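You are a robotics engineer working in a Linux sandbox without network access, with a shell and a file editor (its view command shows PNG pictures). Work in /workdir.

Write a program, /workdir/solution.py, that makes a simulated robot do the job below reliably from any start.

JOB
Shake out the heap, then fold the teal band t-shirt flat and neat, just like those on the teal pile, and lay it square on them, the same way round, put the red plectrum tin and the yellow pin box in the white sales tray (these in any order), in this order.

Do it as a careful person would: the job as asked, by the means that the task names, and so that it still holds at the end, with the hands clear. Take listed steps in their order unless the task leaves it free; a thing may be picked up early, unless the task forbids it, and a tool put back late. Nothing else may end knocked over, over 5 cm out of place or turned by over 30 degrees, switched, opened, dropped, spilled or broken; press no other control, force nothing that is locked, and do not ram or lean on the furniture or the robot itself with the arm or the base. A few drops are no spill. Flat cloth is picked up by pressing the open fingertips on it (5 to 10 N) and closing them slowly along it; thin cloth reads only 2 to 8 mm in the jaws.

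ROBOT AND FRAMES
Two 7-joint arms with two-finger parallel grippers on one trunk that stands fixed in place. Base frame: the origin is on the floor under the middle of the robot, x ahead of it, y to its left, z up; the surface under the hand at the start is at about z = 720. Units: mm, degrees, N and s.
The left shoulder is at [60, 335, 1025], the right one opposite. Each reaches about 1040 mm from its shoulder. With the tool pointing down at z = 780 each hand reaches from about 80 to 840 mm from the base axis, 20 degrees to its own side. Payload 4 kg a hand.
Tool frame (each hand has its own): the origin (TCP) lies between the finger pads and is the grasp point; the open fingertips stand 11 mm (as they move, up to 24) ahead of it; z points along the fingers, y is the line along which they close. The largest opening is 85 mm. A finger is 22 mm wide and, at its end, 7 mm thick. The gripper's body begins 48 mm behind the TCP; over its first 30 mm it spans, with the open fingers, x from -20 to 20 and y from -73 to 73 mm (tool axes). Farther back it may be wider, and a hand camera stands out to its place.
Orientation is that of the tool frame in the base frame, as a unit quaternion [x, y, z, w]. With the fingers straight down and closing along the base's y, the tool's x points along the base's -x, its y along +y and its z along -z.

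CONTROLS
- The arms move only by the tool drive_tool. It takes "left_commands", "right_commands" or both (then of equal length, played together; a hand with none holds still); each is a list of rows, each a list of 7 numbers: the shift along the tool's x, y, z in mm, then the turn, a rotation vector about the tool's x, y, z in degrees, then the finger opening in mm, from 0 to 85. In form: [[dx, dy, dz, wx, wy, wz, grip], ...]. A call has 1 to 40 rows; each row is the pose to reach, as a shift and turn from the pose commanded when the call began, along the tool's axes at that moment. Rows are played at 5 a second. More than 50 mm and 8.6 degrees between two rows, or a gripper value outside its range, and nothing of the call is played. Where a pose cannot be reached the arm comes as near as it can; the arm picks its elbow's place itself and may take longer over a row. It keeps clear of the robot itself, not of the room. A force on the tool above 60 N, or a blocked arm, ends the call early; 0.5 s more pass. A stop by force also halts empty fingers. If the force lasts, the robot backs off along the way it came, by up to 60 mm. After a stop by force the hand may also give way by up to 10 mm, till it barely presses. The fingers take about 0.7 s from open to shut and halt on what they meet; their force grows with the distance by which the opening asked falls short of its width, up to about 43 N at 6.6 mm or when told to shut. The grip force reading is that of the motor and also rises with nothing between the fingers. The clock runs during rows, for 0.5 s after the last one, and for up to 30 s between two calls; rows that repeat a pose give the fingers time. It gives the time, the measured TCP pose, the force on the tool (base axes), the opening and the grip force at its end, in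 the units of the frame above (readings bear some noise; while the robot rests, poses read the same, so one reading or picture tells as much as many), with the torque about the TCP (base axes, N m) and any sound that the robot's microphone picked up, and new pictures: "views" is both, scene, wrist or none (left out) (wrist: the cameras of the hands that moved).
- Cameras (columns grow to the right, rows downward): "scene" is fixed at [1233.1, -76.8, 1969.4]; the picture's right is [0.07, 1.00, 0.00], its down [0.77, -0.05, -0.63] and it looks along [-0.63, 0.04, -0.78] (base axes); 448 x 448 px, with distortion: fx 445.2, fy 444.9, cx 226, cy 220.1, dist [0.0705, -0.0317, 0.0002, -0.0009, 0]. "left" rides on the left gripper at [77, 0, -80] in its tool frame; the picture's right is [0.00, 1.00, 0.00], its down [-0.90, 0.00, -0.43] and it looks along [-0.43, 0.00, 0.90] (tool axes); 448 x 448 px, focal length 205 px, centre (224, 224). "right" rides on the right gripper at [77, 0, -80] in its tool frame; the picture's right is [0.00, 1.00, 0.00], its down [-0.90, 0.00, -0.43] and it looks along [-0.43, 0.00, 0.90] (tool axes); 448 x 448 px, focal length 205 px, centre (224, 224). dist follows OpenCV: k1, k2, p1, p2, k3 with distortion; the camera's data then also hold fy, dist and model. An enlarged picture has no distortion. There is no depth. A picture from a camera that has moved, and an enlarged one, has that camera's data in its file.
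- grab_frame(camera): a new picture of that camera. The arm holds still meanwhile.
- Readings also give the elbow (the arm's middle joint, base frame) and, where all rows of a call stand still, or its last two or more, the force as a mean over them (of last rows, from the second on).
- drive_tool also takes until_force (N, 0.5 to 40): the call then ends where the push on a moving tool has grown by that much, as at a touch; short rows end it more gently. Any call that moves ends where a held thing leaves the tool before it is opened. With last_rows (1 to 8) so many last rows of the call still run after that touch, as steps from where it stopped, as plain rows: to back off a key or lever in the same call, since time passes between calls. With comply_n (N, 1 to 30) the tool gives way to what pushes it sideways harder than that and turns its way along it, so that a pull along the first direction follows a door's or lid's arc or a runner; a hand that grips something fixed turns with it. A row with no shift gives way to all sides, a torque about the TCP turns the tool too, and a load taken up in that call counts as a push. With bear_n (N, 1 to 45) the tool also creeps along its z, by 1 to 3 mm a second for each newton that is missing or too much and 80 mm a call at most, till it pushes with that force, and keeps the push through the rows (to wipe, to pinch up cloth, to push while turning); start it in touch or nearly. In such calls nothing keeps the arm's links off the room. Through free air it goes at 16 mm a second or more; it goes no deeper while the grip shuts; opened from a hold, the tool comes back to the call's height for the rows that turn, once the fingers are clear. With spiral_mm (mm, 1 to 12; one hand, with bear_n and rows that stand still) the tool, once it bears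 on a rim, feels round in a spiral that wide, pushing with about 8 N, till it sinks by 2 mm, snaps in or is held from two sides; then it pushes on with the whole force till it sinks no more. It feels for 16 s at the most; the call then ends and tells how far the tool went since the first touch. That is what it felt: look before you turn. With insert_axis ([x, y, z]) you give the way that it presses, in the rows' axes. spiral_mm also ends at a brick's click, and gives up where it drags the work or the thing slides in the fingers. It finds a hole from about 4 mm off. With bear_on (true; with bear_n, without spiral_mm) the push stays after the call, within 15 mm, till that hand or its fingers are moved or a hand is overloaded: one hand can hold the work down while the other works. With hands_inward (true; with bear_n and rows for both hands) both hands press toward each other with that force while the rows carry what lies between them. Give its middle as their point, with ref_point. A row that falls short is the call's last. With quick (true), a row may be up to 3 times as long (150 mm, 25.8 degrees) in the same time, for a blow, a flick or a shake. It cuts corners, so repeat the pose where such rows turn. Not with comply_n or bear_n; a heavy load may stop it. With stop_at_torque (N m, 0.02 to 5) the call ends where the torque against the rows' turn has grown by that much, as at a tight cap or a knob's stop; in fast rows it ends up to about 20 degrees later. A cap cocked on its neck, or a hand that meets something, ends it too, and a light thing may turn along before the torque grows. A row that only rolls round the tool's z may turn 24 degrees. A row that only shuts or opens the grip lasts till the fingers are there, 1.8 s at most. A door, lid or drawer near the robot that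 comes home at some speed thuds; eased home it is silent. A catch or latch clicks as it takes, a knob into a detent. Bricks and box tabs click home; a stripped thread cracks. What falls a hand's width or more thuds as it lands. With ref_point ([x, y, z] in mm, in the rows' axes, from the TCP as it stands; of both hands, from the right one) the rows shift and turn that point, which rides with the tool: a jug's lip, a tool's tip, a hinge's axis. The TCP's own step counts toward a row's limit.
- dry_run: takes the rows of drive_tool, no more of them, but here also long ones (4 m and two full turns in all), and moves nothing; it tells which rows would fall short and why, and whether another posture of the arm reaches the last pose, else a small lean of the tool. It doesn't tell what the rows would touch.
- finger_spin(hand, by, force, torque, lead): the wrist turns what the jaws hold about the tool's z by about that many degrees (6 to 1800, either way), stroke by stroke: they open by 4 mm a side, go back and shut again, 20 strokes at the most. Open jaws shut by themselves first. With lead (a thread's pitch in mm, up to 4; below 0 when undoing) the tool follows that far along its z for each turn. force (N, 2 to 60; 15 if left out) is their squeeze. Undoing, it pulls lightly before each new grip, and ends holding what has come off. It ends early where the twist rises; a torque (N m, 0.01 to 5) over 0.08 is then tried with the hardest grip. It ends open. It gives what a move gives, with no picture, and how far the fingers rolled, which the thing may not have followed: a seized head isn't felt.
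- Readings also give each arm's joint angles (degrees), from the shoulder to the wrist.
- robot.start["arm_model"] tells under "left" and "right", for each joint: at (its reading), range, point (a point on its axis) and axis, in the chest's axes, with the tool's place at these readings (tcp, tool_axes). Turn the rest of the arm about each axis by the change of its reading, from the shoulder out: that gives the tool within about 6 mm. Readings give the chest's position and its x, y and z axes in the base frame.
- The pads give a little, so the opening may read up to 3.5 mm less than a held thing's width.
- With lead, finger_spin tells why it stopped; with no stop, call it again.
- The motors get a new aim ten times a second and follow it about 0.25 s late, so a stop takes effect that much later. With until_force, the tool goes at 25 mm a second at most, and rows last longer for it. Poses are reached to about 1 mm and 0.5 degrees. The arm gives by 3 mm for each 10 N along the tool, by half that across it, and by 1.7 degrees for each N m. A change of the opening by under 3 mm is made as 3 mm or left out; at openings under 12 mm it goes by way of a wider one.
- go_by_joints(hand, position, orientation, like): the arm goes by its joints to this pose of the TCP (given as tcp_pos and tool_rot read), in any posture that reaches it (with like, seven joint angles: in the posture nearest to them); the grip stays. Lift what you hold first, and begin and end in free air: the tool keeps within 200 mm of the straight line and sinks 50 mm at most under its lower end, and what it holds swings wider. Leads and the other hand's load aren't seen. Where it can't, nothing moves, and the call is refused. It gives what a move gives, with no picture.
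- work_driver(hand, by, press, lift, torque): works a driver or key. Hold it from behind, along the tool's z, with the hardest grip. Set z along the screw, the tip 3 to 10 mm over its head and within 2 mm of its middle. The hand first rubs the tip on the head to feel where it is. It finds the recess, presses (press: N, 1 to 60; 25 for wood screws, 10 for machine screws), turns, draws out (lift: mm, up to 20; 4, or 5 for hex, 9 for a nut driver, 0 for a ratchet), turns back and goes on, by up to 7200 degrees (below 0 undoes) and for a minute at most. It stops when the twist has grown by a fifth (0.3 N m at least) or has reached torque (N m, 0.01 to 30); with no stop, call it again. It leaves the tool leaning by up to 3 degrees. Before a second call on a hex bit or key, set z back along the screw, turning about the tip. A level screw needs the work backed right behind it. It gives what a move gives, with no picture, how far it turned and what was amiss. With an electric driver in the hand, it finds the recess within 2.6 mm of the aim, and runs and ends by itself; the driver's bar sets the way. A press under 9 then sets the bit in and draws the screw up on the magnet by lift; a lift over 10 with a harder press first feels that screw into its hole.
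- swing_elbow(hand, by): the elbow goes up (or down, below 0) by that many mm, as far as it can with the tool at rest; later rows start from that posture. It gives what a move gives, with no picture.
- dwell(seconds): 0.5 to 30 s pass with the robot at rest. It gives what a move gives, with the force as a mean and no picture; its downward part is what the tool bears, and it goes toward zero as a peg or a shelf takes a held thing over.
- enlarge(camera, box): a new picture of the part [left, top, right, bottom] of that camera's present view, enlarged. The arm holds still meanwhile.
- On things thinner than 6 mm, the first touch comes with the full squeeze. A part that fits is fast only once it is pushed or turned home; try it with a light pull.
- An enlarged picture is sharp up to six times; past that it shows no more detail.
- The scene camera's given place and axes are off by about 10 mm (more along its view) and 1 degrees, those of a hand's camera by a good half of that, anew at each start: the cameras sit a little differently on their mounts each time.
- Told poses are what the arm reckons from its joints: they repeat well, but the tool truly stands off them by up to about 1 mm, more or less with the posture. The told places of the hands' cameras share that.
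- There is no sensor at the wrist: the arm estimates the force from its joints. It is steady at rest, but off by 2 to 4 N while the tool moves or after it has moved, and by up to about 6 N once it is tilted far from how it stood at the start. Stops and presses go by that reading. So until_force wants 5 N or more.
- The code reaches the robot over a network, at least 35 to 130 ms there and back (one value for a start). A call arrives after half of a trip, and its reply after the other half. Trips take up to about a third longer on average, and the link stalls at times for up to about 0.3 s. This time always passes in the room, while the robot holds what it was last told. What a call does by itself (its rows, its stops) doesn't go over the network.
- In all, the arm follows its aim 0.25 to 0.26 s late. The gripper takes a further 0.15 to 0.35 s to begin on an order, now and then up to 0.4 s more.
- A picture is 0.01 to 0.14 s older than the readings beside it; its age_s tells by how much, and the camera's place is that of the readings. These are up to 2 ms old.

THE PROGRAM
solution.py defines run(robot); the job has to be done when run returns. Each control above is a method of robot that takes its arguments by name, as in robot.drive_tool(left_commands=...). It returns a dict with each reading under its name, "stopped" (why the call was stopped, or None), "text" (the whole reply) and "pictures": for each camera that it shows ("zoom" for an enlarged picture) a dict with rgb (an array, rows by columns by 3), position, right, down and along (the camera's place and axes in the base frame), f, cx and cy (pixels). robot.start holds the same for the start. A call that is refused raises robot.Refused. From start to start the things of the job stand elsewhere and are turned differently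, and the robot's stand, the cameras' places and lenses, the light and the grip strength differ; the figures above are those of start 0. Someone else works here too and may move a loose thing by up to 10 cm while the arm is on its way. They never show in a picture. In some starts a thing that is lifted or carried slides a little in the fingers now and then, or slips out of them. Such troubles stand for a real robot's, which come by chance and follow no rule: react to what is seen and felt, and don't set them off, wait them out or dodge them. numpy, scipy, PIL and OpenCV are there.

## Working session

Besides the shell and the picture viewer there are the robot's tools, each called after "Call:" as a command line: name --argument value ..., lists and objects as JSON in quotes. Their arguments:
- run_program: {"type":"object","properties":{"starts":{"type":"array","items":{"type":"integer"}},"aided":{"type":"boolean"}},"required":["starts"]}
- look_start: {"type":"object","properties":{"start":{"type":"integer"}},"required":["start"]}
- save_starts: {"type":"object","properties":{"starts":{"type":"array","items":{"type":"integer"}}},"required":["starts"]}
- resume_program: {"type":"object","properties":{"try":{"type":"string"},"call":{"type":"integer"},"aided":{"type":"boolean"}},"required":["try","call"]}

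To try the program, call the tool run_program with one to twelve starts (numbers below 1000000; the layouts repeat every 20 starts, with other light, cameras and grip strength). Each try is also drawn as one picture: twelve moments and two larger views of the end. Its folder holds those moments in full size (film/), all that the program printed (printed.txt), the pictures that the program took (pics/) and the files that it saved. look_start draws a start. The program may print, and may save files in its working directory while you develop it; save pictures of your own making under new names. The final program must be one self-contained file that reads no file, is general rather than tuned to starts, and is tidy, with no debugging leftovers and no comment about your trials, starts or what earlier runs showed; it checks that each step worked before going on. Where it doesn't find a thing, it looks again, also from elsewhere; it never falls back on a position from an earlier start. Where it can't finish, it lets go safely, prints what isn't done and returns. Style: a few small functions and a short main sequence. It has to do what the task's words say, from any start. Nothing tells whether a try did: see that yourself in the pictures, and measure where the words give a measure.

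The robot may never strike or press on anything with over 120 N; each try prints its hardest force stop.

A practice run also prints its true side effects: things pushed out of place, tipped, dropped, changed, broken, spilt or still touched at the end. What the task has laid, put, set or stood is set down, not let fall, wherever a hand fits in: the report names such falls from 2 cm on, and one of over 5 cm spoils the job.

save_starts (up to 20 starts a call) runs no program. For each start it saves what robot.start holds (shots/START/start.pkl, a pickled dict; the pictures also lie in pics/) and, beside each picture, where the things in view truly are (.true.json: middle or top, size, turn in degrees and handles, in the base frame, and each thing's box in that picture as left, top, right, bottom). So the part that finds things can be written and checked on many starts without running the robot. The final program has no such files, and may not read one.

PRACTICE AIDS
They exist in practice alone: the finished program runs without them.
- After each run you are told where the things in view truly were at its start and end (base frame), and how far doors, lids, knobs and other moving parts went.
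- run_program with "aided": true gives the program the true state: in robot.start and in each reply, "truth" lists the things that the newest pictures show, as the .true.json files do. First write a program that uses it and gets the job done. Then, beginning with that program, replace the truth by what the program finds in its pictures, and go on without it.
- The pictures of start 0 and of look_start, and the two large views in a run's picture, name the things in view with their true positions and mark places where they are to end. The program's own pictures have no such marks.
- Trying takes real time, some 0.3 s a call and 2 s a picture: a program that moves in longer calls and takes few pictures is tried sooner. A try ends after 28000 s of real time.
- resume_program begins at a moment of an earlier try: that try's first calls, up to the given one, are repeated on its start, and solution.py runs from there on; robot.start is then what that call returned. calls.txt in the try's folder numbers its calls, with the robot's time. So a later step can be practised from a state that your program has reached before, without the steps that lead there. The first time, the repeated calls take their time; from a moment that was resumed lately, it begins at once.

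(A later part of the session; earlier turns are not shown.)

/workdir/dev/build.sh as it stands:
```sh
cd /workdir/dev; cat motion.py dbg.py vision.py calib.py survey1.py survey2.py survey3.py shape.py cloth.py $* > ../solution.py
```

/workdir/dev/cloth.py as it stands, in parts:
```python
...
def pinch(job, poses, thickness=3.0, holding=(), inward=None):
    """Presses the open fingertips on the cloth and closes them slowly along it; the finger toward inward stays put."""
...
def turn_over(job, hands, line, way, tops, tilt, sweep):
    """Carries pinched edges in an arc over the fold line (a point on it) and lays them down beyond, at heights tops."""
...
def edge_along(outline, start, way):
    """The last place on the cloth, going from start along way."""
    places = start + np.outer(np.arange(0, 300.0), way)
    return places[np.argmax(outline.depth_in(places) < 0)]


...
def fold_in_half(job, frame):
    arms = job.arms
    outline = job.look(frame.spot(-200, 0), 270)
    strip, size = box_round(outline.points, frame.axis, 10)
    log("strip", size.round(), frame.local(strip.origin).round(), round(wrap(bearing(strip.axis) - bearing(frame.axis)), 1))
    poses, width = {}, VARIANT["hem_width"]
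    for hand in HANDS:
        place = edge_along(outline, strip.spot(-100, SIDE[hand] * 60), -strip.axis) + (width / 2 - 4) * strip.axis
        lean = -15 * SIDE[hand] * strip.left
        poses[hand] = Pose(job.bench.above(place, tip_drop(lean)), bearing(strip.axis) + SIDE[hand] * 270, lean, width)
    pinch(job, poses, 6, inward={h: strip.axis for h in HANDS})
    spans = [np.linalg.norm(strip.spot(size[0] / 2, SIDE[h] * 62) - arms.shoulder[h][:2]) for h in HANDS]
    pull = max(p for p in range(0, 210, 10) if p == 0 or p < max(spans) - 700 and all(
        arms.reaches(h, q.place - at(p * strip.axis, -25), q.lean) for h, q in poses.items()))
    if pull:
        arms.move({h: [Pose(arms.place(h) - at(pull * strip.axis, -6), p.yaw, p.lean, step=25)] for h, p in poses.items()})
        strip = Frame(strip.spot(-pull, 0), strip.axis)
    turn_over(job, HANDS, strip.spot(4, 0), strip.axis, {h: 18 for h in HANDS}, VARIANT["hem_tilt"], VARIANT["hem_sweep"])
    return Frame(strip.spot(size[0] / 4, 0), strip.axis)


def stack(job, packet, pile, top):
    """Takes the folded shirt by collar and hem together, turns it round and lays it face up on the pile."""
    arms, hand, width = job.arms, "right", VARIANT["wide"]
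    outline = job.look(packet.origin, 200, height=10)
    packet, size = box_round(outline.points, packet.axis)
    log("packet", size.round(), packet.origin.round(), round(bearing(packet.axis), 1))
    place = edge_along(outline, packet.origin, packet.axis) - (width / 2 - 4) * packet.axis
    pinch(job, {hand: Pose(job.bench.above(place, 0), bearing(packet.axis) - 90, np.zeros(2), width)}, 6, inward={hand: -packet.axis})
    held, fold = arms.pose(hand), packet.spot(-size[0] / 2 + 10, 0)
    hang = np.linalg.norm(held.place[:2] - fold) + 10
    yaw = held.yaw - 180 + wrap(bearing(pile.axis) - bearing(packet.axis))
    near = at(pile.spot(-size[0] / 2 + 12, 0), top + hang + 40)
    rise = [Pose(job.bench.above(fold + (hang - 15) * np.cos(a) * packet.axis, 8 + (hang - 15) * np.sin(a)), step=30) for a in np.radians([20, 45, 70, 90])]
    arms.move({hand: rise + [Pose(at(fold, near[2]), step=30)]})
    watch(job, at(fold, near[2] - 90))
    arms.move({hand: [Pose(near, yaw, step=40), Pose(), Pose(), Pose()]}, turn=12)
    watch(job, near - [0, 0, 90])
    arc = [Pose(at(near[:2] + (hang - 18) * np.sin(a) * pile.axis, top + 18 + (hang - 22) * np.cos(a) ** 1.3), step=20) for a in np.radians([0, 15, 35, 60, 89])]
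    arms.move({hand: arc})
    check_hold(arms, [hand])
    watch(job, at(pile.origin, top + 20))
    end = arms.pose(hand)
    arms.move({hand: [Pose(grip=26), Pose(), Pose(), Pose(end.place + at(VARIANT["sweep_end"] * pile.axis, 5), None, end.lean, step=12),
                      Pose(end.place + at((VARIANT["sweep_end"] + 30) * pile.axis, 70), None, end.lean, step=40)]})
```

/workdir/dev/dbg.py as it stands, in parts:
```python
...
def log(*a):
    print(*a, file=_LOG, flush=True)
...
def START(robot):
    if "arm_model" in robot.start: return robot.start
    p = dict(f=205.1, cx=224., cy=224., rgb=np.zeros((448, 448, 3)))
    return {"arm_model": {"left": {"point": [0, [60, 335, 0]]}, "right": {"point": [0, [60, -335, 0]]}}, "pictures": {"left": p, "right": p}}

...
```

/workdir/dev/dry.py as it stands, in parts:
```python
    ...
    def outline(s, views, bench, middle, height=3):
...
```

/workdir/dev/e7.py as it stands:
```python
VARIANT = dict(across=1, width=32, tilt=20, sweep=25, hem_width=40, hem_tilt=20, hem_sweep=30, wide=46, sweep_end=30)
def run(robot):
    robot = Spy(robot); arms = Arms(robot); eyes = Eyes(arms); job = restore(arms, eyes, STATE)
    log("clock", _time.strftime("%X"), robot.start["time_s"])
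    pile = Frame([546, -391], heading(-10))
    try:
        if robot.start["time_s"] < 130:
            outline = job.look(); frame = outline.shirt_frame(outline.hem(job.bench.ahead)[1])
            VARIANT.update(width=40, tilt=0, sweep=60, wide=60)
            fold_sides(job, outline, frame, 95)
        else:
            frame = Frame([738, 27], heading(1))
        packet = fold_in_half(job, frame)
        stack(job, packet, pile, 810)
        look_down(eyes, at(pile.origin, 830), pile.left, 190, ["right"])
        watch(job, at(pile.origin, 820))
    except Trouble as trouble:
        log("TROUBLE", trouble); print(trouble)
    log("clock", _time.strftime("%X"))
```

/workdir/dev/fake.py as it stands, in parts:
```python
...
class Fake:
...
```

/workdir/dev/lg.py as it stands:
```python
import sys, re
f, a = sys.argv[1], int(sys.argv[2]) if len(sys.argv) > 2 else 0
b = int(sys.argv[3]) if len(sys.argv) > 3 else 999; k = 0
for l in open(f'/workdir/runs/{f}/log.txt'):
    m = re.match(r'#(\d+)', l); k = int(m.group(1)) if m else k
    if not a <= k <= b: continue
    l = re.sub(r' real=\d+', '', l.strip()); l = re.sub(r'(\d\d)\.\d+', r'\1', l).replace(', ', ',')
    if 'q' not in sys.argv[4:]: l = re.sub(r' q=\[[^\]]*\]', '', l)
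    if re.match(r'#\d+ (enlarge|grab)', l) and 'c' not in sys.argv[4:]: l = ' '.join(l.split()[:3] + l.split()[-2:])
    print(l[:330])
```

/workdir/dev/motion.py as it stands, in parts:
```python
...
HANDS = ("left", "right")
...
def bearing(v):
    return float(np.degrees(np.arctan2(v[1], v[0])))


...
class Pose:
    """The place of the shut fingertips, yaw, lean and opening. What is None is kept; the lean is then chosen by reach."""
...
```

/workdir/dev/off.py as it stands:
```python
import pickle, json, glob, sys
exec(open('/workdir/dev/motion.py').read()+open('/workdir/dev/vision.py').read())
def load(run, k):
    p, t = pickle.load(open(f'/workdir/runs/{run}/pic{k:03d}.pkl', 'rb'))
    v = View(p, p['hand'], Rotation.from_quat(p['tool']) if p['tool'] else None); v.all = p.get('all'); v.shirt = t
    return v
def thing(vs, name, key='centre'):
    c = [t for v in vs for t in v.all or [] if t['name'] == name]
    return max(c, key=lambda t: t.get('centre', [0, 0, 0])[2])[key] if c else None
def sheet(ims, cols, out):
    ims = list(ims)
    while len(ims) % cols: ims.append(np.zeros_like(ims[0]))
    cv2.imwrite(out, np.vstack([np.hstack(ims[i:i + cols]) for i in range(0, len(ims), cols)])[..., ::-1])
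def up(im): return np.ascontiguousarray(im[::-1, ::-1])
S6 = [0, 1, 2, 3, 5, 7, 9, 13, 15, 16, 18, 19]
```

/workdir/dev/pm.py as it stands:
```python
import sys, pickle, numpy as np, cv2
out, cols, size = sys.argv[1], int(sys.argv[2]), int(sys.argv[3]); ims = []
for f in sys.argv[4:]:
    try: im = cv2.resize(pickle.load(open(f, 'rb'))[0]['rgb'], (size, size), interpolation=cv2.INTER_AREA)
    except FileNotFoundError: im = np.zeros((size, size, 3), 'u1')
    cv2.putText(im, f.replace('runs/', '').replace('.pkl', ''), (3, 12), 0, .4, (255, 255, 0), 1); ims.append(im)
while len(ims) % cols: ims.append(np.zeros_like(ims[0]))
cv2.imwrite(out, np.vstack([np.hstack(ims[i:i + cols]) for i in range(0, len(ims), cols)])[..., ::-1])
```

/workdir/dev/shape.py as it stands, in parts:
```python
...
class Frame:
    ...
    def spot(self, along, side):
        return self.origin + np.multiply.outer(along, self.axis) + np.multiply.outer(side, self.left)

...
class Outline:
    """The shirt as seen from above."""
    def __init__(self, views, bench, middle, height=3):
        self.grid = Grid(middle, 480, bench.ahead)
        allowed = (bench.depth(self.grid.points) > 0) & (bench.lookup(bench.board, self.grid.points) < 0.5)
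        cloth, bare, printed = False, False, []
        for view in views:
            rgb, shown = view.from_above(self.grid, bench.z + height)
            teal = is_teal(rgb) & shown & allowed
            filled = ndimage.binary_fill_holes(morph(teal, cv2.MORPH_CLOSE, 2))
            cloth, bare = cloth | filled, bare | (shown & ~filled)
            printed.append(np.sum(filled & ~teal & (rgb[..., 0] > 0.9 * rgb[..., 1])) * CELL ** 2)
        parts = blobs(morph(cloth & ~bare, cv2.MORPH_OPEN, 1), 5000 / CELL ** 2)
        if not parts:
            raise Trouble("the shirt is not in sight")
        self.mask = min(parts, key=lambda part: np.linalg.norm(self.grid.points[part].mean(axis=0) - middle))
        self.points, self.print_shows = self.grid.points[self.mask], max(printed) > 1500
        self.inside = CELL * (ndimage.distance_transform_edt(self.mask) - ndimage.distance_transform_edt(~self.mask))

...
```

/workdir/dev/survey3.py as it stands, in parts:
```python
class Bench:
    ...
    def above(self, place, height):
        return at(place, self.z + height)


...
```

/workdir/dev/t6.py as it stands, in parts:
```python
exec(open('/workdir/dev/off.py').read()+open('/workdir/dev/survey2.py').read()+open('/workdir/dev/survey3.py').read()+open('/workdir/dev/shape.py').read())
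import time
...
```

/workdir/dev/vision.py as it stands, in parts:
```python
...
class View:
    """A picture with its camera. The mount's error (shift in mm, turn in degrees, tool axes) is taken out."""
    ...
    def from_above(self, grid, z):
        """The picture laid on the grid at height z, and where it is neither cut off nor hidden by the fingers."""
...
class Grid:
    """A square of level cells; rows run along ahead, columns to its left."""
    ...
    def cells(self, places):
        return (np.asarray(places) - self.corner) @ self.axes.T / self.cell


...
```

Call:
resume_program --try "008_start7" --call 79 --aided true

```text
start 7: the program crashed; ended at 158 s after 0 calls; force stops 0; side effects: none; picture: runs/009_start7/film.png
truly, at the start (base frame, mm): teal band t-shirt middle [388.0, 468.0, 751.0], its own corners (two of the hem, then the upper outer ends) [[390.0, 400.0, 722.0], [386.0, 459.0, 721.0], [486.0, 501.0, 721.0], [313.0, 414.0, 721.0]], the middle of its top edge [398.0, 568.0, 722.0], 21% lying open; red plectrum tin middle [387.0, -318.0, 758.0], turned -101.0 degrees; tray top [375.0, -422.0, 752.0], turned -101.0 degrees; yellow pin box middle [402.0, -252.0, 759.0], turned -101.0 degrees; folded teal t-shirt middle [546.0, -391.0, 800.0], turned -100.0 degrees; folded teal t-shirt middle [552.0, -395.0, 779.0], turned -99.0 degrees; folded teal t-shirt middle [545.0, -399.0, 758.0], turned -102.0 degrees; black merch board middle [502.0, -382.0, 734.0], turned -101.0 degrees; blue lead plug middle [570.0, 347.0, 727.0], turned -178.0 degrees; white sales tray middle [375.0, -422.0, 756.0], turned -101.0 degrees; blue lead plug middle [640.0, 347.0, 727.0], turned -1.0 degrees; red lead plug middle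 [720.0, 347.0, 727.0], turned -1.0 degrees; red lead plug middle [780.0, 347.0, 727.0], turned -178.0 degrees; blue jack lead middle [606.0, 500.0, 724.0]
truly, at the end (base frame, mm): teal band t-shirt middle [536.0, 17.0, 728.0], its own corners (two of the hem, then the upper outer ends) [[311.0, -19.0, 739.0], [315.0, 66.0, 744.0], [630.0, 53.0, 749.0], [643.0, -59.0, 738.0]], the middle of its top edge [735.0, 13.0, 722.0], 51% lying open; red plectrum tin middle [387.0, -318.0, 758.0], turned -101.0 degrees; tray top [375.0, -422.0, 752.0], turned -101.0 degrees; yellow pin box middle [402.0, -252.0, 759.0], turned -101.0 degrees; folded teal t-shirt middle [546.0, -391.0, 800.0], turned -100.0 degrees; blue lead plug middle [570.0, 347.0, 727.0], turned -178.0 degrees; folded teal t-shirt middle [552.0, -395.0, 779.0], turned -99.0 degrees; folded teal t-shirt middle [545.0, -399.0, 758.0], turned -102.0 degrees; blue lead plug middle [640.0, 347.0, 727.0], turned -1.0 degrees; black merch board middle [502.0, -382.0, 734.0], turned -101.0 degrees
truly, parts that move: tester test button slides from 0 (shut) to 3 (open) mm: -0 at the start, -0 to -0 on the way, -0 at the end
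Traceback (most recent call last):
  File "solution.py", line 927, in run
    robot = Spy(robot); arms = Arms(robot); eyes = Eyes(arms); job = restore(arms, eyes, STATE)
                               ~~~~^^^^^^^
  File "solution.py", line 70, in __init__
    self.lens = {h: dict(focal=pictures[h]["f"], middle=np.array([pictures[h]["cx"], pictures[h]["cy"]]),
                               ~~~~~~~~^^^
KeyError: 'left'
```

Call:
resume_program --try "008_start7" --call 59 --aided true

```text
start 7: the program crashed; ended at 125 s after 0 calls; force stops 0; side effects: none; picture: runs/010_start7/film.png
truly, at the start (base frame, mm): teal band t-shirt middle [388.0, 468.0, 751.0], its own corners (two of the hem, then the upper outer ends) [[390.0, 400.0, 722.0], [386.0, 459.0, 721.0], [486.0, 501.0, 721.0], [313.0, 414.0, 721.0]], the middle of its top edge [398.0, 568.0, 722.0], 21% lying open; red plectrum tin middle [387.0, -318.0, 758.0], turned -101.0 degrees; tray top [375.0, -422.0, 752.0], turned -101.0 degrees; yellow pin box middle [402.0, -252.0, 759.0], turned -101.0 degrees; folded teal t-shirt middle [546.0, -391.0, 800.0], turned -100.0 degrees; folded teal t-shirt middle [552.0, -395.0, 779.0], turned -99.0 degrees; folded teal t-shirt middle [545.0, -399.0, 758.0], turned -102.0 degrees; black merch board middle [502.0, -382.0, 734.0], turned -101.0 degrees; blue lead plug middle [570.0, 347.0, 727.0], turned -178.0 degrees; white sales tray middle [375.0, -422.0, 756.0], turned -101.0 degrees; blue lead plug middle [640.0, 347.0, 727.0], turned -1.0 degrees; red lead plug middle [720.0, 347.0, 727.0], turned -1.0 degrees; red lead plug middle [780.0, 347.0, 727.0], turned -178.0 degrees; blue jack lead middle [606.0, 500.0, 724.0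]
truly, at the end (base frame, mm): teal band t-shirt middle [536.0, 24.0, 724.0], its own corners (two of the hem, then the upper outer ends) [[309.0, -128.0, 722.0], [314.0, 187.0, 722.0], [625.0, 189.0, 721.0], [632.0, -107.0, 721.0]], the middle of its top edge [735.0, 19.0, 722.0], 93% lying open; red plectrum tin middle [387.0, -318.0, 758.0], turned -101.0 degrees; tray top [375.0, -422.0, 752.0], turned -101.0 degrees; yellow pin box middle [402.0, -252.0, 759.0], turned -101.0 degrees; folded teal t-shirt middle [546.0, -391.0, 800.0], turned -100.0 degrees
truly, parts that move: tester test button slides from 0 (shut) to 3 (open) mm: -0 at the start, -0 to -0 on the way, -0 at the end
Traceback (most recent call last):
  File "solution.py", line 927, in run
    robot = Spy(robot); arms = Arms(robot); eyes = Eyes(arms); job = restore(arms, eyes, STATE)
                               ~~~~^^^^^^^
  File "solution.py", line 70, in __init__
    self.lens = {h: dict(focal=pictures[h]["f"], middle=np.array([pictures[h]["cx"], pictures[h]["cy"]]),
                               ~~~~~~~~^^^
KeyError: 'left'
```

```bash
cd /workdir; ls -l --time-style=full-iso runs/009_start7/film.png runs/010_start7/film.png; python3 - <<'E'
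d=open('dev/dbg.py').read()
d=d.replace('''    if "arm_model" in robot.start: return robot.start''','''    if "arm_model" in robot.start and all(h in robot.start.get("pictures", {}) for h in ("left", "right", "scene")): return robot.start''')
open('dev/dbg.py','w').write(d)
E
grep -n "def START" -A4 dev/dbg.py; sh dev/build.sh _state.py e7.py
cat > dev/dry2.py <<'E'
"""Smoke test of a resume experiment on the kinematic stand-in, with stored outlines."""
import sys, os, pickle, numpy as np, traceback
sys.path[:0] = ['/workdir/dev', '/workdir']; os.chdir('/workdir/tmp')
import fake, solution as S
from scipy.spatial.transform import Rotation
run, layout, t, pics = sys.argv[1], int(sys.argv[2]), float(sys.argv[3]), [int(a) for a in sys.argv[4:]]
def load(k, mount):
    p, _ = pickle.load(open(f'/workdir/runs/{run}/pic{k:03d}.pkl', 'rb'))
    return S.View(p, p['hand'], Rotation.from_quat(p['tool']), mount[p['hand']])
real = S.look_down
def look_down(eyes, *a):
    real(eyes, *a)
    k = pics.pop(0) if len(pics) > 1 else pics[0]
    return [load(k, eyes.mount), load(k + 1, eyes.mount)]
S.look_down = look_down
R = fake.Fake(layout); R.start['time_s'] = t
S.run(R); print('done', round(R.t))
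E
python3 dev/dry2.py 008_start7 7 125 60 70 80 90; python3 dev/dry2.py 008_start7 7 158 80 90; grep -E "^(strip|packet|watch|TROU)" tmp/log.txt
```

```text
-rw-r--r-- 1 agent agent 1183116 1970-01-01 00:00:00.000000000 +0000 runs/009_start7/film.png
-rw-r--r-- 1 agent agent 1174428 1970-01-01 00:00:00.000000000 +0000 runs/010_start7/film.png
29:def START(robot):
30-    if "arm_model" in robot.start and all(h in robot.start.get("pictures", {}) for h in ("left", "right", "scene")): return robot.start
31-    p = dict(f=205.1, cx=224., cy=224., rgb=np.zeros((448, 448, 3)))
32-    return {"arm_model": {"left": {"point": [0, [60, 335, 0]]}, "right": {"point": [0, [60, -335, 0]]}}, "pictures": {"left": p, "right": p}}
33-
done 78
done 49
strip [429. 173.] [-216.   -5.] -3.0
packet [218. 173.] [622.  14.] -0.5
```

Call:
resume_program --try "008_start7" --call 79 --aided true

```text
start 7: the program ran to its end; ended at 211 s after 34 calls; force stops 0; side effects: none; picture: runs/011_start7/film.png
truly, at the start (base frame, mm): teal band t-shirt middle [388.0, 468.0, 751.0], its own corners (two of the hem, then the upper outer ends) [[390.0, 400.0, 722.0], [386.0, 459.0, 721.0], [486.0, 501.0, 721.0], [313.0, 414.0, 721.0]], the middle of its top edge [398.0, 568.0, 722.0], 21% lying open; red plectrum tin middle [387.0, -318.0, 758.0], turned -101.0 degrees; tray top [375.0, -422.0, 752.0], turned -101.0 degrees; yellow pin box middle [402.0, -252.0, 759.0], turned -101.0 degrees; folded teal t-shirt middle [546.0, -391.0, 800.0], turned -100.0 degrees; folded teal t-shirt middle [552.0, -395.0, 779.0], turned -99.0 degrees; folded teal t-shirt middle [545.0, -399.0, 758.0], turned -102.0 degrees; black merch board middle [502.0, -382.0, 734.0],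 turned -101.0 degrees; blue lead plug middle [570.0, 347.0, 727.0], turned -178.0 degrees; white sales tray middle [375.0, -422.0, 756.0], turned -101.0 degrees; blue lead plug middle [640.0, 347.0, 727.0], turned -1.0 degrees; red lead plug middle [720.0, 347.0, 727.0], turned -1.0 degrees; red lead plug middle [780.0, 347.0, 727.0], turned -178.0 degrees; blue jack lead middle [606.0, 500.0, 724.0]
truly, at the end (base frame, mm): teal band t-shirt middle [532.0, -301.0, 795.0], its own corners (two of the hem, then the upper outer ends) [[559.0, -473.0, 832.0], [528.0, -466.0, 812.0], [568.0, -206.0, 758.0], [533.0, -241.0, 739.0]], the middle of its top edge [555.0, -166.0, 722.0], 25% lying open; red plectrum tin middle [387.0, -318.0, 758.0], turned -101.0 degrees; tray top [375.0, -422.0, 752.0], turned -101.0 degrees; yellow pin box middle [402.0, -252.0, 759.0], turned -101.0 degrees; folded teal t-shirt middle [546.0, -391.0, 800.0], turned -100.0 degrees; folded teal t-shirt middle [552.0, -395.0, 779.0], turned -99.0 degrees; folded teal t-shirt middle [545.0, -399.0, 758.0], turned -102.0 degrees; black merch board middle [502.0, -382.0, 734.0], turned -101.0 degrees; white sales tray middle [375.0, -422.0, 756.0], turned -101.0 degrees; blue lead plug middle [640.0, 347.0, 727.0], turned -1.0 degrees; blue lead plug middle [570.0, 347.0, 727.0], turned -178.0 degrees; red lead plug middle [720.0, 347.0, 727.0], turned -1.0 degrees; red lead plug middle [780.0, 347.0, 727.0], turned -178.0 degrees
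truly, parts that move: badge die slide slides from 0 (shut) to 100 (open) mm: 0 at the start, 0 to 0 on the way, 0 at the end
```

Call:
resume_program --try "008_start7" --call 59 --aided true

```text
start 7: the program ran to its end; ended at 208 s after 54 calls; force stops 0; side effects: none; picture: runs/012_start7/film.png
truly, at the start (base frame, mm): teal band t-shirt middle [388.0, 468.0, 751.0], its own corners (two of the hem, then the upper outer ends) [[390.0, 400.0, 722.0], [386.0, 459.0, 721.0], [486.0, 501.0, 721.0], [313.0, 414.0, 721.0]], the middle of its top edge [398.0, 568.0, 722.0], 21% lying open; red plectrum tin middle [387.0, -318.0, 758.0], turned -101.0 degrees; tray top [375.0, -422.0, 752.0], turned -101.0 degrees; yellow pin box middle [402.0, -252.0, 759.0], turned -101.0 degrees; folded teal t-shirt middle [546.0, -391.0, 800.0], turned -100.0 degrees; folded teal t-shirt middle [552.0, -395.0, 779.0], turned -99.0 degrees; folded teal t-shirt middle [545.0, -399.0, 758.0], turned -102.0 degrees; black merch board middle [502.0, -382.0, 734.0], turned -101.0 degrees; blue lead plug middle [570.0, 347.0, 727.0], turned -178.0 degrees; white sales tray middle [375.0, -422.0, 756.0], turned -101.0 degrees; blue lead plug middle [640.0, 347.0, 727.0], turned -1.0 degrees; red lead plug middle [720.0, 347.0, 727.0], turned -1.0 degrees; red lead plug middle [780.0, 347.0, 727.0], turned -178.0 degrees; blue jack lead middle [606.0, 500.0, 724.0]
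truly, at the end (base frame, mm): teal band t-shirt middle [529.0, -294.0, 792.0], its own corners (two of the hem, then the upper outer ends) [[591.0, -423.0, 845.0], [486.0, -393.0, 844.0], [535.0, -236.0, 763.0], [546.0, -241.0, 751.0]], the middle of its top edge [574.0, -138.0, 729.0], 27% lying open; red plectrum tin middle [387.0, -318.0, 758.0], turned -101.0 degrees; tray top [375.0, -422.0, 752.0], turned -101.0 degrees; yellow pin box middle [402.0, -252.0, 759.0], turned -101.0 degrees; folded teal t-shirt middle [546.0, -391.0, 800.0], turned -100.0 degrees; folded teal t-shirt middle [552.0, -395.0, 779.0], turned -99.0 degrees; folded teal t-shirt middle [545.0, -399.0, 758.0], turned -102.0 degrees; black merch board middle [502.0, -382.0, 734.0], turned -101.0 degrees; white sales tray middle [375.0, -422.0, 756.0], turned -101.0 degrees; blue lead plug middle [640.0, 347.0, 727.0], turned -1.0 degrees; blue lead plug middle [570.0, 347.0, 727.0], turned -178.0 degrees; red lead plug middle [720.0, 347.0, 727.0], turned -1.0 degrees; red lead plug middle [780.0, 347.0, 727.0], turned -178.0 degrees
truly, parts that move: badge die slide slides from 0 (shut) to 100 (open) mm: 0 at the start, 0 to 0 on the way, 0 at the end
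```

```bash
cd /workdir; ls runs | tail -3; for r in $(ls runs | tail -2); do echo $r; python3 dev/lg.py $r 0 | cut -c1-200; done
```

```text
010_start7
011_start7
012_start7
011_start7
clock 01:02:33 157
#1 t=160 n=4 l [472,163,1080] F[-0.8,-0.2,-0.9] o=85 r [470,-115,1079] F[-1.1,-0.4,0.6] o=85
#2 enlarge left 0.51 753
#3 enlarge right 0.51 753
strip [429. 173.] [-216.   -6.] -3.0
#4 t=163 n=6 l [324,90,751] F[-1.1,1.3,0.0] o=40 r [319,-41,751] F[-0.3,0.7,0.5] o=40
#5 t=164 n=3 l [324,88,747] F[-0.3,1.4,7.0] o=40 r [320,-39,748] F[-0.3,-1.8,8.1] o=40
#6 t=167 n=9 l [340,87,749] F[-2.1,-0.3,7.9] o=4.3 r [337,-38,750] F[-1.2,0.0,6.5] o=4.9
#7 t=168 n=2 l [312,88,752] F[1.1,0.5,-1.4] o=4.3 r [308,-39,753] F[0.9,0.9,-0.1] o=4.3
#8 t=172 n=16 l [680,78,768] F[2.2,-0.1,-1.1] o=4.1 r [676,-52,770] F[-2.1,-0.8,-0.9] o=4.3
#9 enlarge scene 0.25 769
#10 t=175 n=8 l [736,77,838] F[0.6,0.9,-1.0] o=24 r [732,-56,840] F[-0.7,-0.6,0.7] o=24
#11 t=179 n=7 l [533,150,1016] F[-1.7,1.8,-1.5] o=85 r [531,-119,1017] F[-0.6,-0.6,0.8] o=85
#12 enlarge left 0.25 758
#13 enlarge right 0.25 758
packet [210. 174.] [607.  14.] -2.5
#14 t=182 n=9 l [435,454,1125] F[-0.6,0.4,-1.6] o=85 r [686,9.0,750] F[-0.5,-0.6,1.0] o=46
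#15 t=183 n=3 r [686,9.4,747] F[-1.2,-1.1,6.5] o=46
#16 t=186 n=9 r [667,10,749] F[1.2,-0.1,7.6] o=3.5
#17 t=189 n=15 r [512,19,1036] F[0.7,-0.9,-2.1] o=3.5
#18 t=192 n=7 l [528,348,933] F[1.1,-0.1,-1.5] o=85
#19 enlarge left 0.2 1032
#20 enlarge scene 0.2 1032
#21 t=196 n=19 r [453,-374,1039] F[-0.5,1.5,-0.5] o=3.5
#22 t=198 n=4 l [536,-19,935] F[0.7,-0.7,-0.6] o=85
#23 enlarge left 0.2 1038
#24 enlarge scene 0.2 1038
#25 t=202 n=16 r [600,-401,853] F[0.4,0.5,0.3] o=3.5
#26 t=204 n=2 l [629,-37,839] F[1.9,0.8,-1.1] o=85
#27 enlarge left 0.24 860
#28 enlarge scene 0.24 860
#29 t=207 n=8 r [659,-412,922] F[-0.7,0.5,-1.4] o=26
#30 t=209 n=6 r [480,-378,1112] F[-2.3,1.3,0.8] o=85
#31 enlarge right 0.25 862
#32 t=210 n=1 l [627,-36,829] F[0.0,0.8,-1.5] o=85
#33 enlarge left 0.25 862
#34 enlarge scene 0.25 862
clock 01:10:34
012_start7
clock 01:11:48 125
#1 t=127 n=2 l [458,178,1141] F[0.1,-0.2,-2.2] o=85 r [456,-107,1140] F[-1.1,-1.7,-0.3] o=84
#2 enlarge left 0.93 747
#3 enlarge right 0.93 747
#4 t=130 n=6 l [647,197,746] F[1.0,1.1,-0.1] o=40 r [335,168,747] F[-1.4,-0.3,-0.5] o=39
#5 t=131 n=3 l [648,195,744] F[-2.5,1.2,6.5] o=41 r [336,169,745] F[-3.2,0.1,9.9] o=40
#6 t=134 n=9 l [648,180,747] F[-0.6,1.7,8.4] o=4.3 r [335,153,746] F[0.1,2.2,7.9] o=4.3
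#7 enlarge scene 0.89 748
#8 t=137 n=8 l [643,51,754] F[0.4,0.3,0.3] o=4.3 r [334,93,751] F[-1.3,-0.5,2.0] o=4.3
#9 enlarge scene 0.71 756
#10 t=141 n=11 l [640,-37,823] F[0.4,1.6,-1.6] o=23 r [331,3.4,820] F[-0.7,0.9,-0.2] o=24
#11 t=144 n=5 l [459,177,1140] F[0.1,0.2,-1.5] o=85 r [457,-108,1140] F[0.6,-1.5,0.5] o=84
#12 enlarge left 0.69 750
#13 enlarge right 0.69 750
#14 t=147 n=6 l [333,-112,747] F[1.2,-0.4,-2.2] o=40 r [639,-141,747] F[1.3,1.3,3.7] o=40
#15 t=148 n=3 l [332,-112,744] F[0.6,1.9,11] o=41 r [639,-140,746] F[-0.4,0.8,8.4] o=40
#16 t=151 n=9 l [333,-97,746] F[-0.9,-2.6,7.1] o=4.1 r [640,-125,748] F[-0.9,-1.2,7.8] o=4.3
#17 enlarge scene 0.65 750
#18 t=154 n=8 l [334,-43,751] F[0.7,-0.8,-1.0] o=4.1 r [640,-35,767] F[-1.6,0.0,-0.7] o=4.3
#19 enlarge scene 0.5 767
#20 t=158 n=11 l [336,44,821] F[0.2,1.5,-1.6] o=24 r [643,53,837] F[0.0,0.0,-1.2] o=24
#21 t=160 n=4 l [473,159,1079] F[0.8,0.4,-2.2] o=85 r [470,-117,1080] F[0.5,-1.0,0.2] o=85
#22 enlarge left 0.48 752
#23 enlarge right 0.48 752
strip [426. 164.] [-218.   -3.] -3.0
#24 t=163 n=6 l [319,101,751] F[-0.4,0.7,-0.9] o=40 r [324,-33,750] F[-0.7,1.4,-0.3] o=39
#25 t=164 n=3 l [320,98,746] F[0.7,3.4,8.0] o=41 r [327,-30,745] F[0.9,-2.0,7.6] o=40
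#26 t=167 n=9 l [336,97,749] F[-2.7,0.3,7.3] o=5.2 r [342,-31,748] F[-1.3,-0.2,7.7] o=4.3
#27 t=168 n=2 l [307,100,752] F[1.2,0.6,0.5] o=5.2 r [313,-29,751] F[0.6,-2.2,-1.2] o=4.3
#28 t=172 n=16 l [688,71,770] F[1.3,-0.3,-0.3] o=4.9 r [666,-59,764] F[0.7,-1.1,-0.6] o=4.3
#29 enlarge scene 0.24 774
#30 t=175 n=8 l [743,68,840] F[0.9,1.0,-2.2] o=24 r [721,-66,834] F[0.4,-1.3,-1.7] o=24
#31 t=178 n=7 l [530,147,1017] F[0.9,2.0,-1.9] o=85 r [528,-122,1018] F[0.9,-0.5,0.6] o=85
#32 enlarge left 0.25 776
#33 enlarge right 0.25 776
packet [210. 169.] [607.  17.] -4.1
#34 t=181 n=9 l [437,455,1122] F[1.2,0.5,-2.0] o=85 r [679,11,748] F[-0.6,0.0,2.1] o=60
#35 t=182 n=3 r [679,11,747] F[-1.6,-0.4,5.2] o=60
#36 t=185 n=9 r [654,13,752] F[2.4,0.8,9.0] o=5.5
#37 t=188 n=13 r [513,23,1021] F[-0.6,-0.7,-1.4] o=5.5
#38 t=191 n=7 l [527,353,918] F[0.5,-0.8,-1.2] o=85
#39 enlarge left 0.22 1030
#40 enlarge scene 0.22 1030
#41 t=195 n=19 r [454,-374,1025] F[0.7,1.2,-0.8] o=4.3
#42 t=196 n=4 l [536,-19,920] F[1.1,0.0,0.4] o=85
#43 enlarge left 0.2 1033
#44 enlarge scene 0.2 1033
#45 t=200 n=15 r [585,-398,852] F[-1.0,-0.3,0.4] o=4.3
#46 t=201 n=2 l [629,-37,838] F[1.4,-0.3,-1.5] o=85
#47 enlarge left 0.25 875
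#48 enlarge scene 0.25 875
#49 t=204 n=8 r [645,-408,923] F[0.3,0.8,0.3] o=25
#50 t=206 n=6 r [480,-378,1111] F[-0.2,-1.6,-0.6] o=85
#51 enlarge right 0.27 865
#52 t=207 n=1 l [628,-36,828] F[-0.3,-0.7,-0.2] o=85
#53 enlarge left 0.27 865
#54 enlarge scene 0.27 865
clock 01:22:55
```

```bash
cd /workdir; rm -f v/b.png; python3 dev/pm.py v/b.png 5 340 runs/011_start7/pic{012,019,020,023,031}.pkl runs/012_start7/pic{012,022,032,039,040}.pkl
```

```text
(no output)
```

View /workdir/v/b.png

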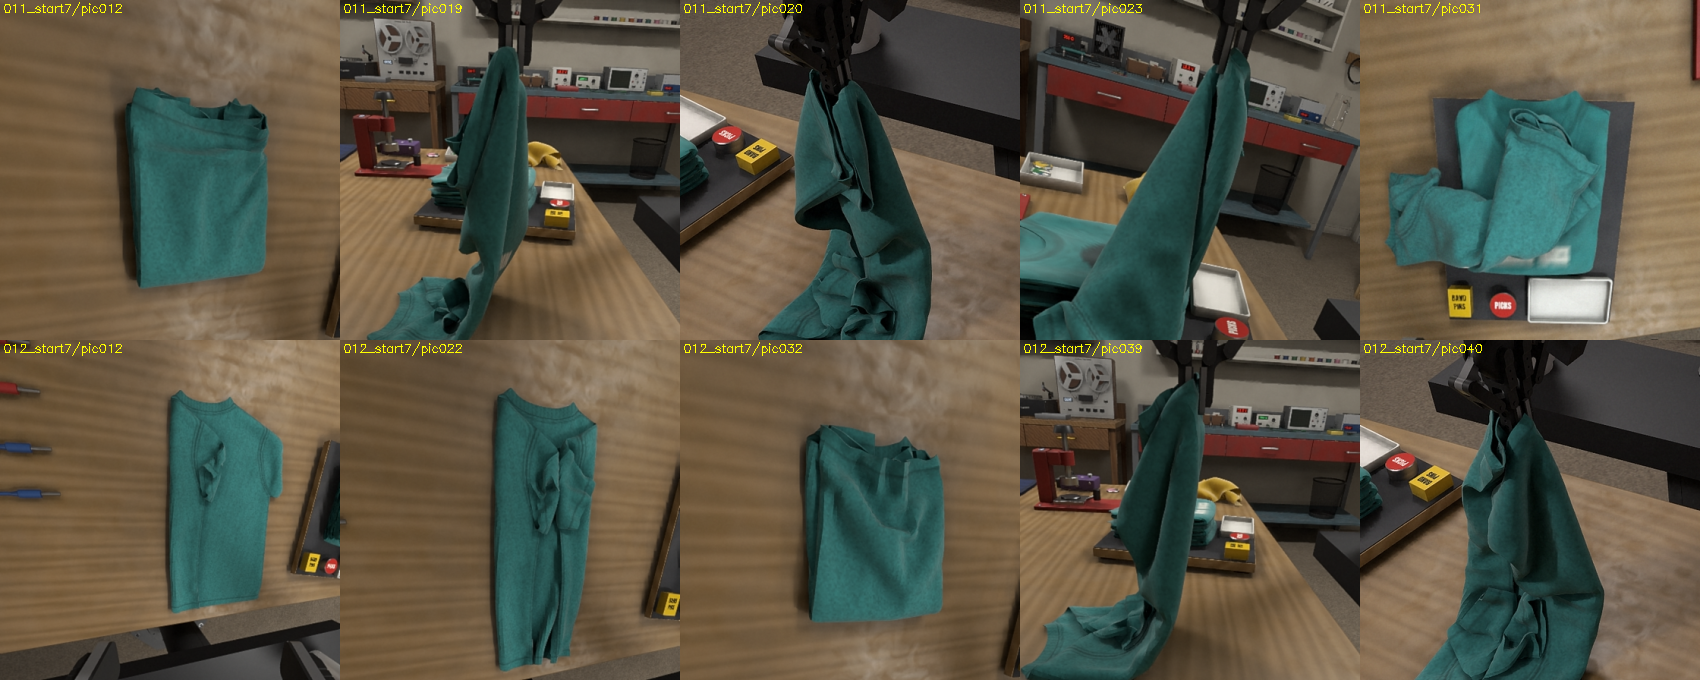

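```bash
cd /workdir; python3 dev/lg.py 011_start7 12 12 c; python3 dev/lg.py 012_start7 32 32 c;  python3 dev/lg.py 012_start7 2 2 c; python3 - <<'E'
import sys; sys.path.insert(0,'dev')
from off import *
ims=[]
for run,k in (('011_start7',12),('011_start7',13),('012_start7',32)):
    v=load(run,k); g=Grid((610,15),150,cell=0.7); im=up(v.from_above(g,730)[0]).copy()
    for q in v.shirt['own_corners']+[v.shirt['neck']]:
        c=len(im)-1-g.cells(q[:2]); cv2.circle(im,(int(c[1]),int(c[0])),3,(255,0,255),-1)
    ims.append(im)
print(v.shirt)
sheet(ims,3,'v/b.png')
E
```

```text
#12 enlarge left [[713,-29,725],[714,35,723],[612,51,739],[616,-61,735]] [708,12,722] 0.25 758
#32 enlarge left [[704,-28,726],[716,27,722],[587,35,740],[613,-59,737]] [706,25,722] 0.25 776
#2 enlarge left [[309,-128,722],[314,187,722],[625,189,721],[632,-107,721]] [735,19,722] 0.93 747
{'name': 'teal band t-shirt', 'centre': [597.0, 16.0, 735.0], 'corners': [[707.0, 94.0, 725.0], [515.0, 112.0, 745.0], [505.0, -63.0, 749.0], [696.0, -64.0, 723.0]], 'top_z': 776.0, 'own_corners': [[704.0, -28.0, 726.0], [716.0, 27.0, 722.0], [587.0, 35.0, 740.0], [613.0, -59.0, 737.0]], 'lies_open': 0.25, 'neck': [706.0, 25.0, 722.0]}
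```

View /workdir/v/b.png

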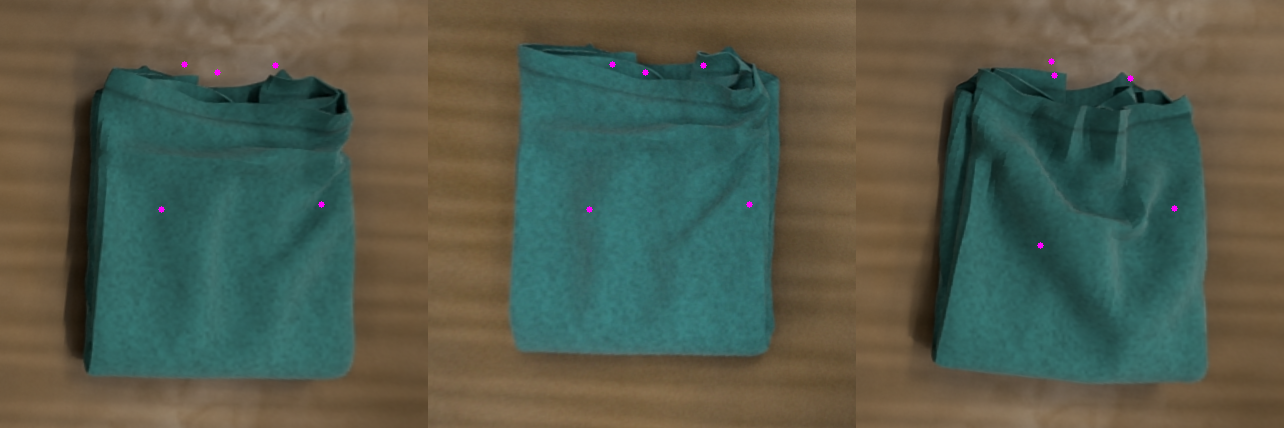

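```bash
cd /workdir; python3 - <<'E'
s=open('dev/cloth.py').read()
s=s.replace("turn_over(job, HANDS, strip.spot(4, 0), strip.axis","turn_over(job, HANDS, strip.spot(-10, 0), strip.axis")
s=s.replace('''    place = edge_along(outline, packet.origin, packet.axis) - (width / 2 - 4) * packet.axis
    pinch(job, {hand: Pose(job.bench.above(place, 0), bearing(packet.axis) - 90, np.zeros(2), width)}, 6, inward={hand: -packet.axis})
''','''    neck = edge_along(Outline(outline.views, job.bench, packet.origin), packet.origin, packet.axis)
    place = neck - (width / 2 + 13) * packet.axis
    log("neck", neck.round())
    pinch(job, {hand: Pose(job.bench.above(place, 0), bearing(packet.axis) - 90, -5 * packet.axis, width)}, 6, inward={hand: -packet.axis})
''')
open('dev/cloth.py','w').write(s)
s=open('dev/shape.py').read()
s=s.replace("        self.grid = Grid(middle, 480, bench.ahead)\n","        self.grid, self.views = Grid(middle, 480, bench.ahead), views\n")
open('dev/shape.py','w').write(s)
E
sed -i 's/wide=46, sweep_end=30/wide=50, sweep_end=40/' dev/e7.py; sh dev/build.sh _state.py e7.py; python3 dev/dry2.py 008_start7 7 158 80 90
```

```text
done 49
```

Call:
resume_program --try "008_start7" --call 79 --aided true

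```text
start 7: the program ran to its end; ended at 208 s after 34 calls; force stops 0; side effects: none; picture: runs/013_start7/film.png
truly, at the start (base frame, mm): teal band t-shirt middle [388.0, 468.0, 751.0], its own corners (two of the hem, then the upper outer ends) [[390.0, 400.0, 722.0], [386.0, 459.0, 721.0], [486.0, 501.0, 721.0], [313.0, 414.0, 721.0]], the middle of its top edge [398.0, 568.0, 722.0], 21% lying open; red plectrum tin middle [387.0, -318.0, 758.0], turned -101.0 degrees; tray top [375.0, -422.0, 752.0], turned -101.0 degrees; yellow pin box middle [402.0, -252.0, 759.0], turned -101.0 degrees; folded teal t-shirt middle [546.0, -391.0, 800.0], turned -100.0 degrees; folded teal t-shirt middle [552.0, -395.0, 779.0], turned -99.0 degrees; folded teal t-shirt middle [545.0, -399.0, 758.0], turned -102.0 degrees; black merch board middle [502.0, -382.0, 734.0], turned -101.0 degrees; blue lead plug middle [570.0, 347.0, 727.0], turned -178.0 degrees; white sales tray middle [375.0, -422.0, 756.0], turned -101.0 degrees; blue lead plug middle [640.0, 347.0, 727.0], turned -1.0 degrees; red lead plug middle [720.0, 347.0, 727.0], turned -1.0 degrees; red lead plug middle [780.0, 347.0, 727.0], turned -178.0 degrees; blue jack lead middle [606.0, 500.0, 724.0]
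truly, at the end (base frame, mm): teal band t-shirt middle [533.0, -393.0, 830.0], its own corners (two of the hem, then the upper outer ends) [[621.0, -353.0, 822.0], [649.0, -432.0, 824.0], [563.0, -440.0, 820.0], [543.0, -297.0, 857.0]], the middle of its top edge [569.0, -400.0, 832.0], 26% lying open; red plectrum tin middle [387.0, -318.0, 758.0], turned -101.0 degrees; tray top [375.0, -422.0, 752.0], turned -101.0 degrees; yellow pin box middle [402.0, -252.0, 759.0], turned -101.0 degrees; folded teal t-shirt middle [546.0, -391.0, 800.0], turned -100.0 degrees; folded teal t-shirt middle [552.0, -395.0, 779.0], turned -99.0 degrees; folded teal t-shirt middle [545.0, -399.0, 758.0], turned -102.0 degrees; black merch board middle [502.0, -382.0, 734.0], turned -101.0 degrees; white sales tray middle [375.0, -422.0, 756.0], turned -101.0 degrees; blue lead plug middle [640.0, 347.0, 727.0], turned -1.0 degrees; blue lead plug middle [570.0, 347.0, 727.0], turned -178.0 degrees; red lead plug middle [720.0, 347.0, 727.0], turned -1.0 degrees; red lead plug middle [780.0, 347.0, 727.0], turned -178.0 degrees
truly, parts that move: badge die slide slides from 0 (shut) to 100 (open) mm: 0 at the start, 0 to 0 on the way, 0 at the end
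```

```bash
cd /workdir; r=$(ls runs | tail -1); python3 dev/lg.py $r 11 99 c | grep -v "enlarge scene" | cut -c1-170; rm -f v/b.png; python3 dev/pm.py v/b.png 5 340 $(ls runs/$r/pic*.pkl | tail -n 11 | sed 2d)
```

```text
#11 t=177 n=7 l [533,151,1017] F[1.7,1.7,-1.3] o=85 r [530,-119,1018] F[-0.7,-0.1,-1.6] o=85
#12 enlarge left [[682,-19,737],[686,34,734],[605,50,740],[615,-62,735]] [708,10,722] 0.27 763
#13 enlarge right [[682,-19,737],[686,34,734],[605,50,740],[615,-62,735]] [708,10,722] 0.27 763
packet [220. 173.] [597.  12.] -0.5
neck [707.  11.]
#14 t=180 n=9 l [436,455,1121] F[1.5,0.0,-1.2] o=85 r [670,10,749] F[0.0,-0.7,0.5] o=50
#15 t=182 n=3 r [670,10,746] F[-0.2,0.3,6.5] o=50
#16 t=185 n=9 r [650,11,750] F[0.8,-1.5,8.9] o=6.7
#17 t=189 n=15 r [495,13,1031] F[0.8,-1.0,-1.3] o=3.5
#18 t=191 n=7 l [524,346,929] F[-0.7,1.3,-1.9] o=85
#19 enlarge left [[517,-9.0,1001],[514,31,1023],[481,53,957],[526,-48,932]] [503,22,976] 0.13 1033
#21 t=195 n=19 r [448,-373,1036] F[-0.6,1.0,-0.6] o=3.2
#22 t=197 n=4 l [532,-18,931] F[1.5,1.0,-0.9] o=85
#23 enlarge left [[422,-345,995],[428,-387,1025],[451,-421,961],[430,-309,928]] [441,-383,984] 0.13 1035
#25 t=200 n=15 r [592,-398,853] F[-0.6,-0.1,-0.6] o=3.2
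#26 t=202 n=2 l [628,-37,839] F[-0.8,0.0,0.0] o=85
#27 enlarge left [[567,-374,862],[577,-418,850],[562,-439,818],[539,-302,865]] [567,-399,830] 0.2 883
#29 t=205 n=9 r [660,-410,923] F[-0.6,0.0,-1.9] o=26
#30 t=207 n=6 r [479,-380,1111] F[0.5,0.2,-0.1] o=85
#31 enlarge right [[621,-353,822],[649,-432,824],[563,-440,820],[543,-297,857]] [569,-400,832] 0.26 882
#32 t=208 n=1 l [628,-37,829] F[0.5,0.5,0.2] o=85
#33 enlarge left [[621,-353,822],[649,-432,824],[563,-440,820],[543,-297,857]] [569,-400,832] 0.26 882
clock 01:31:34
```

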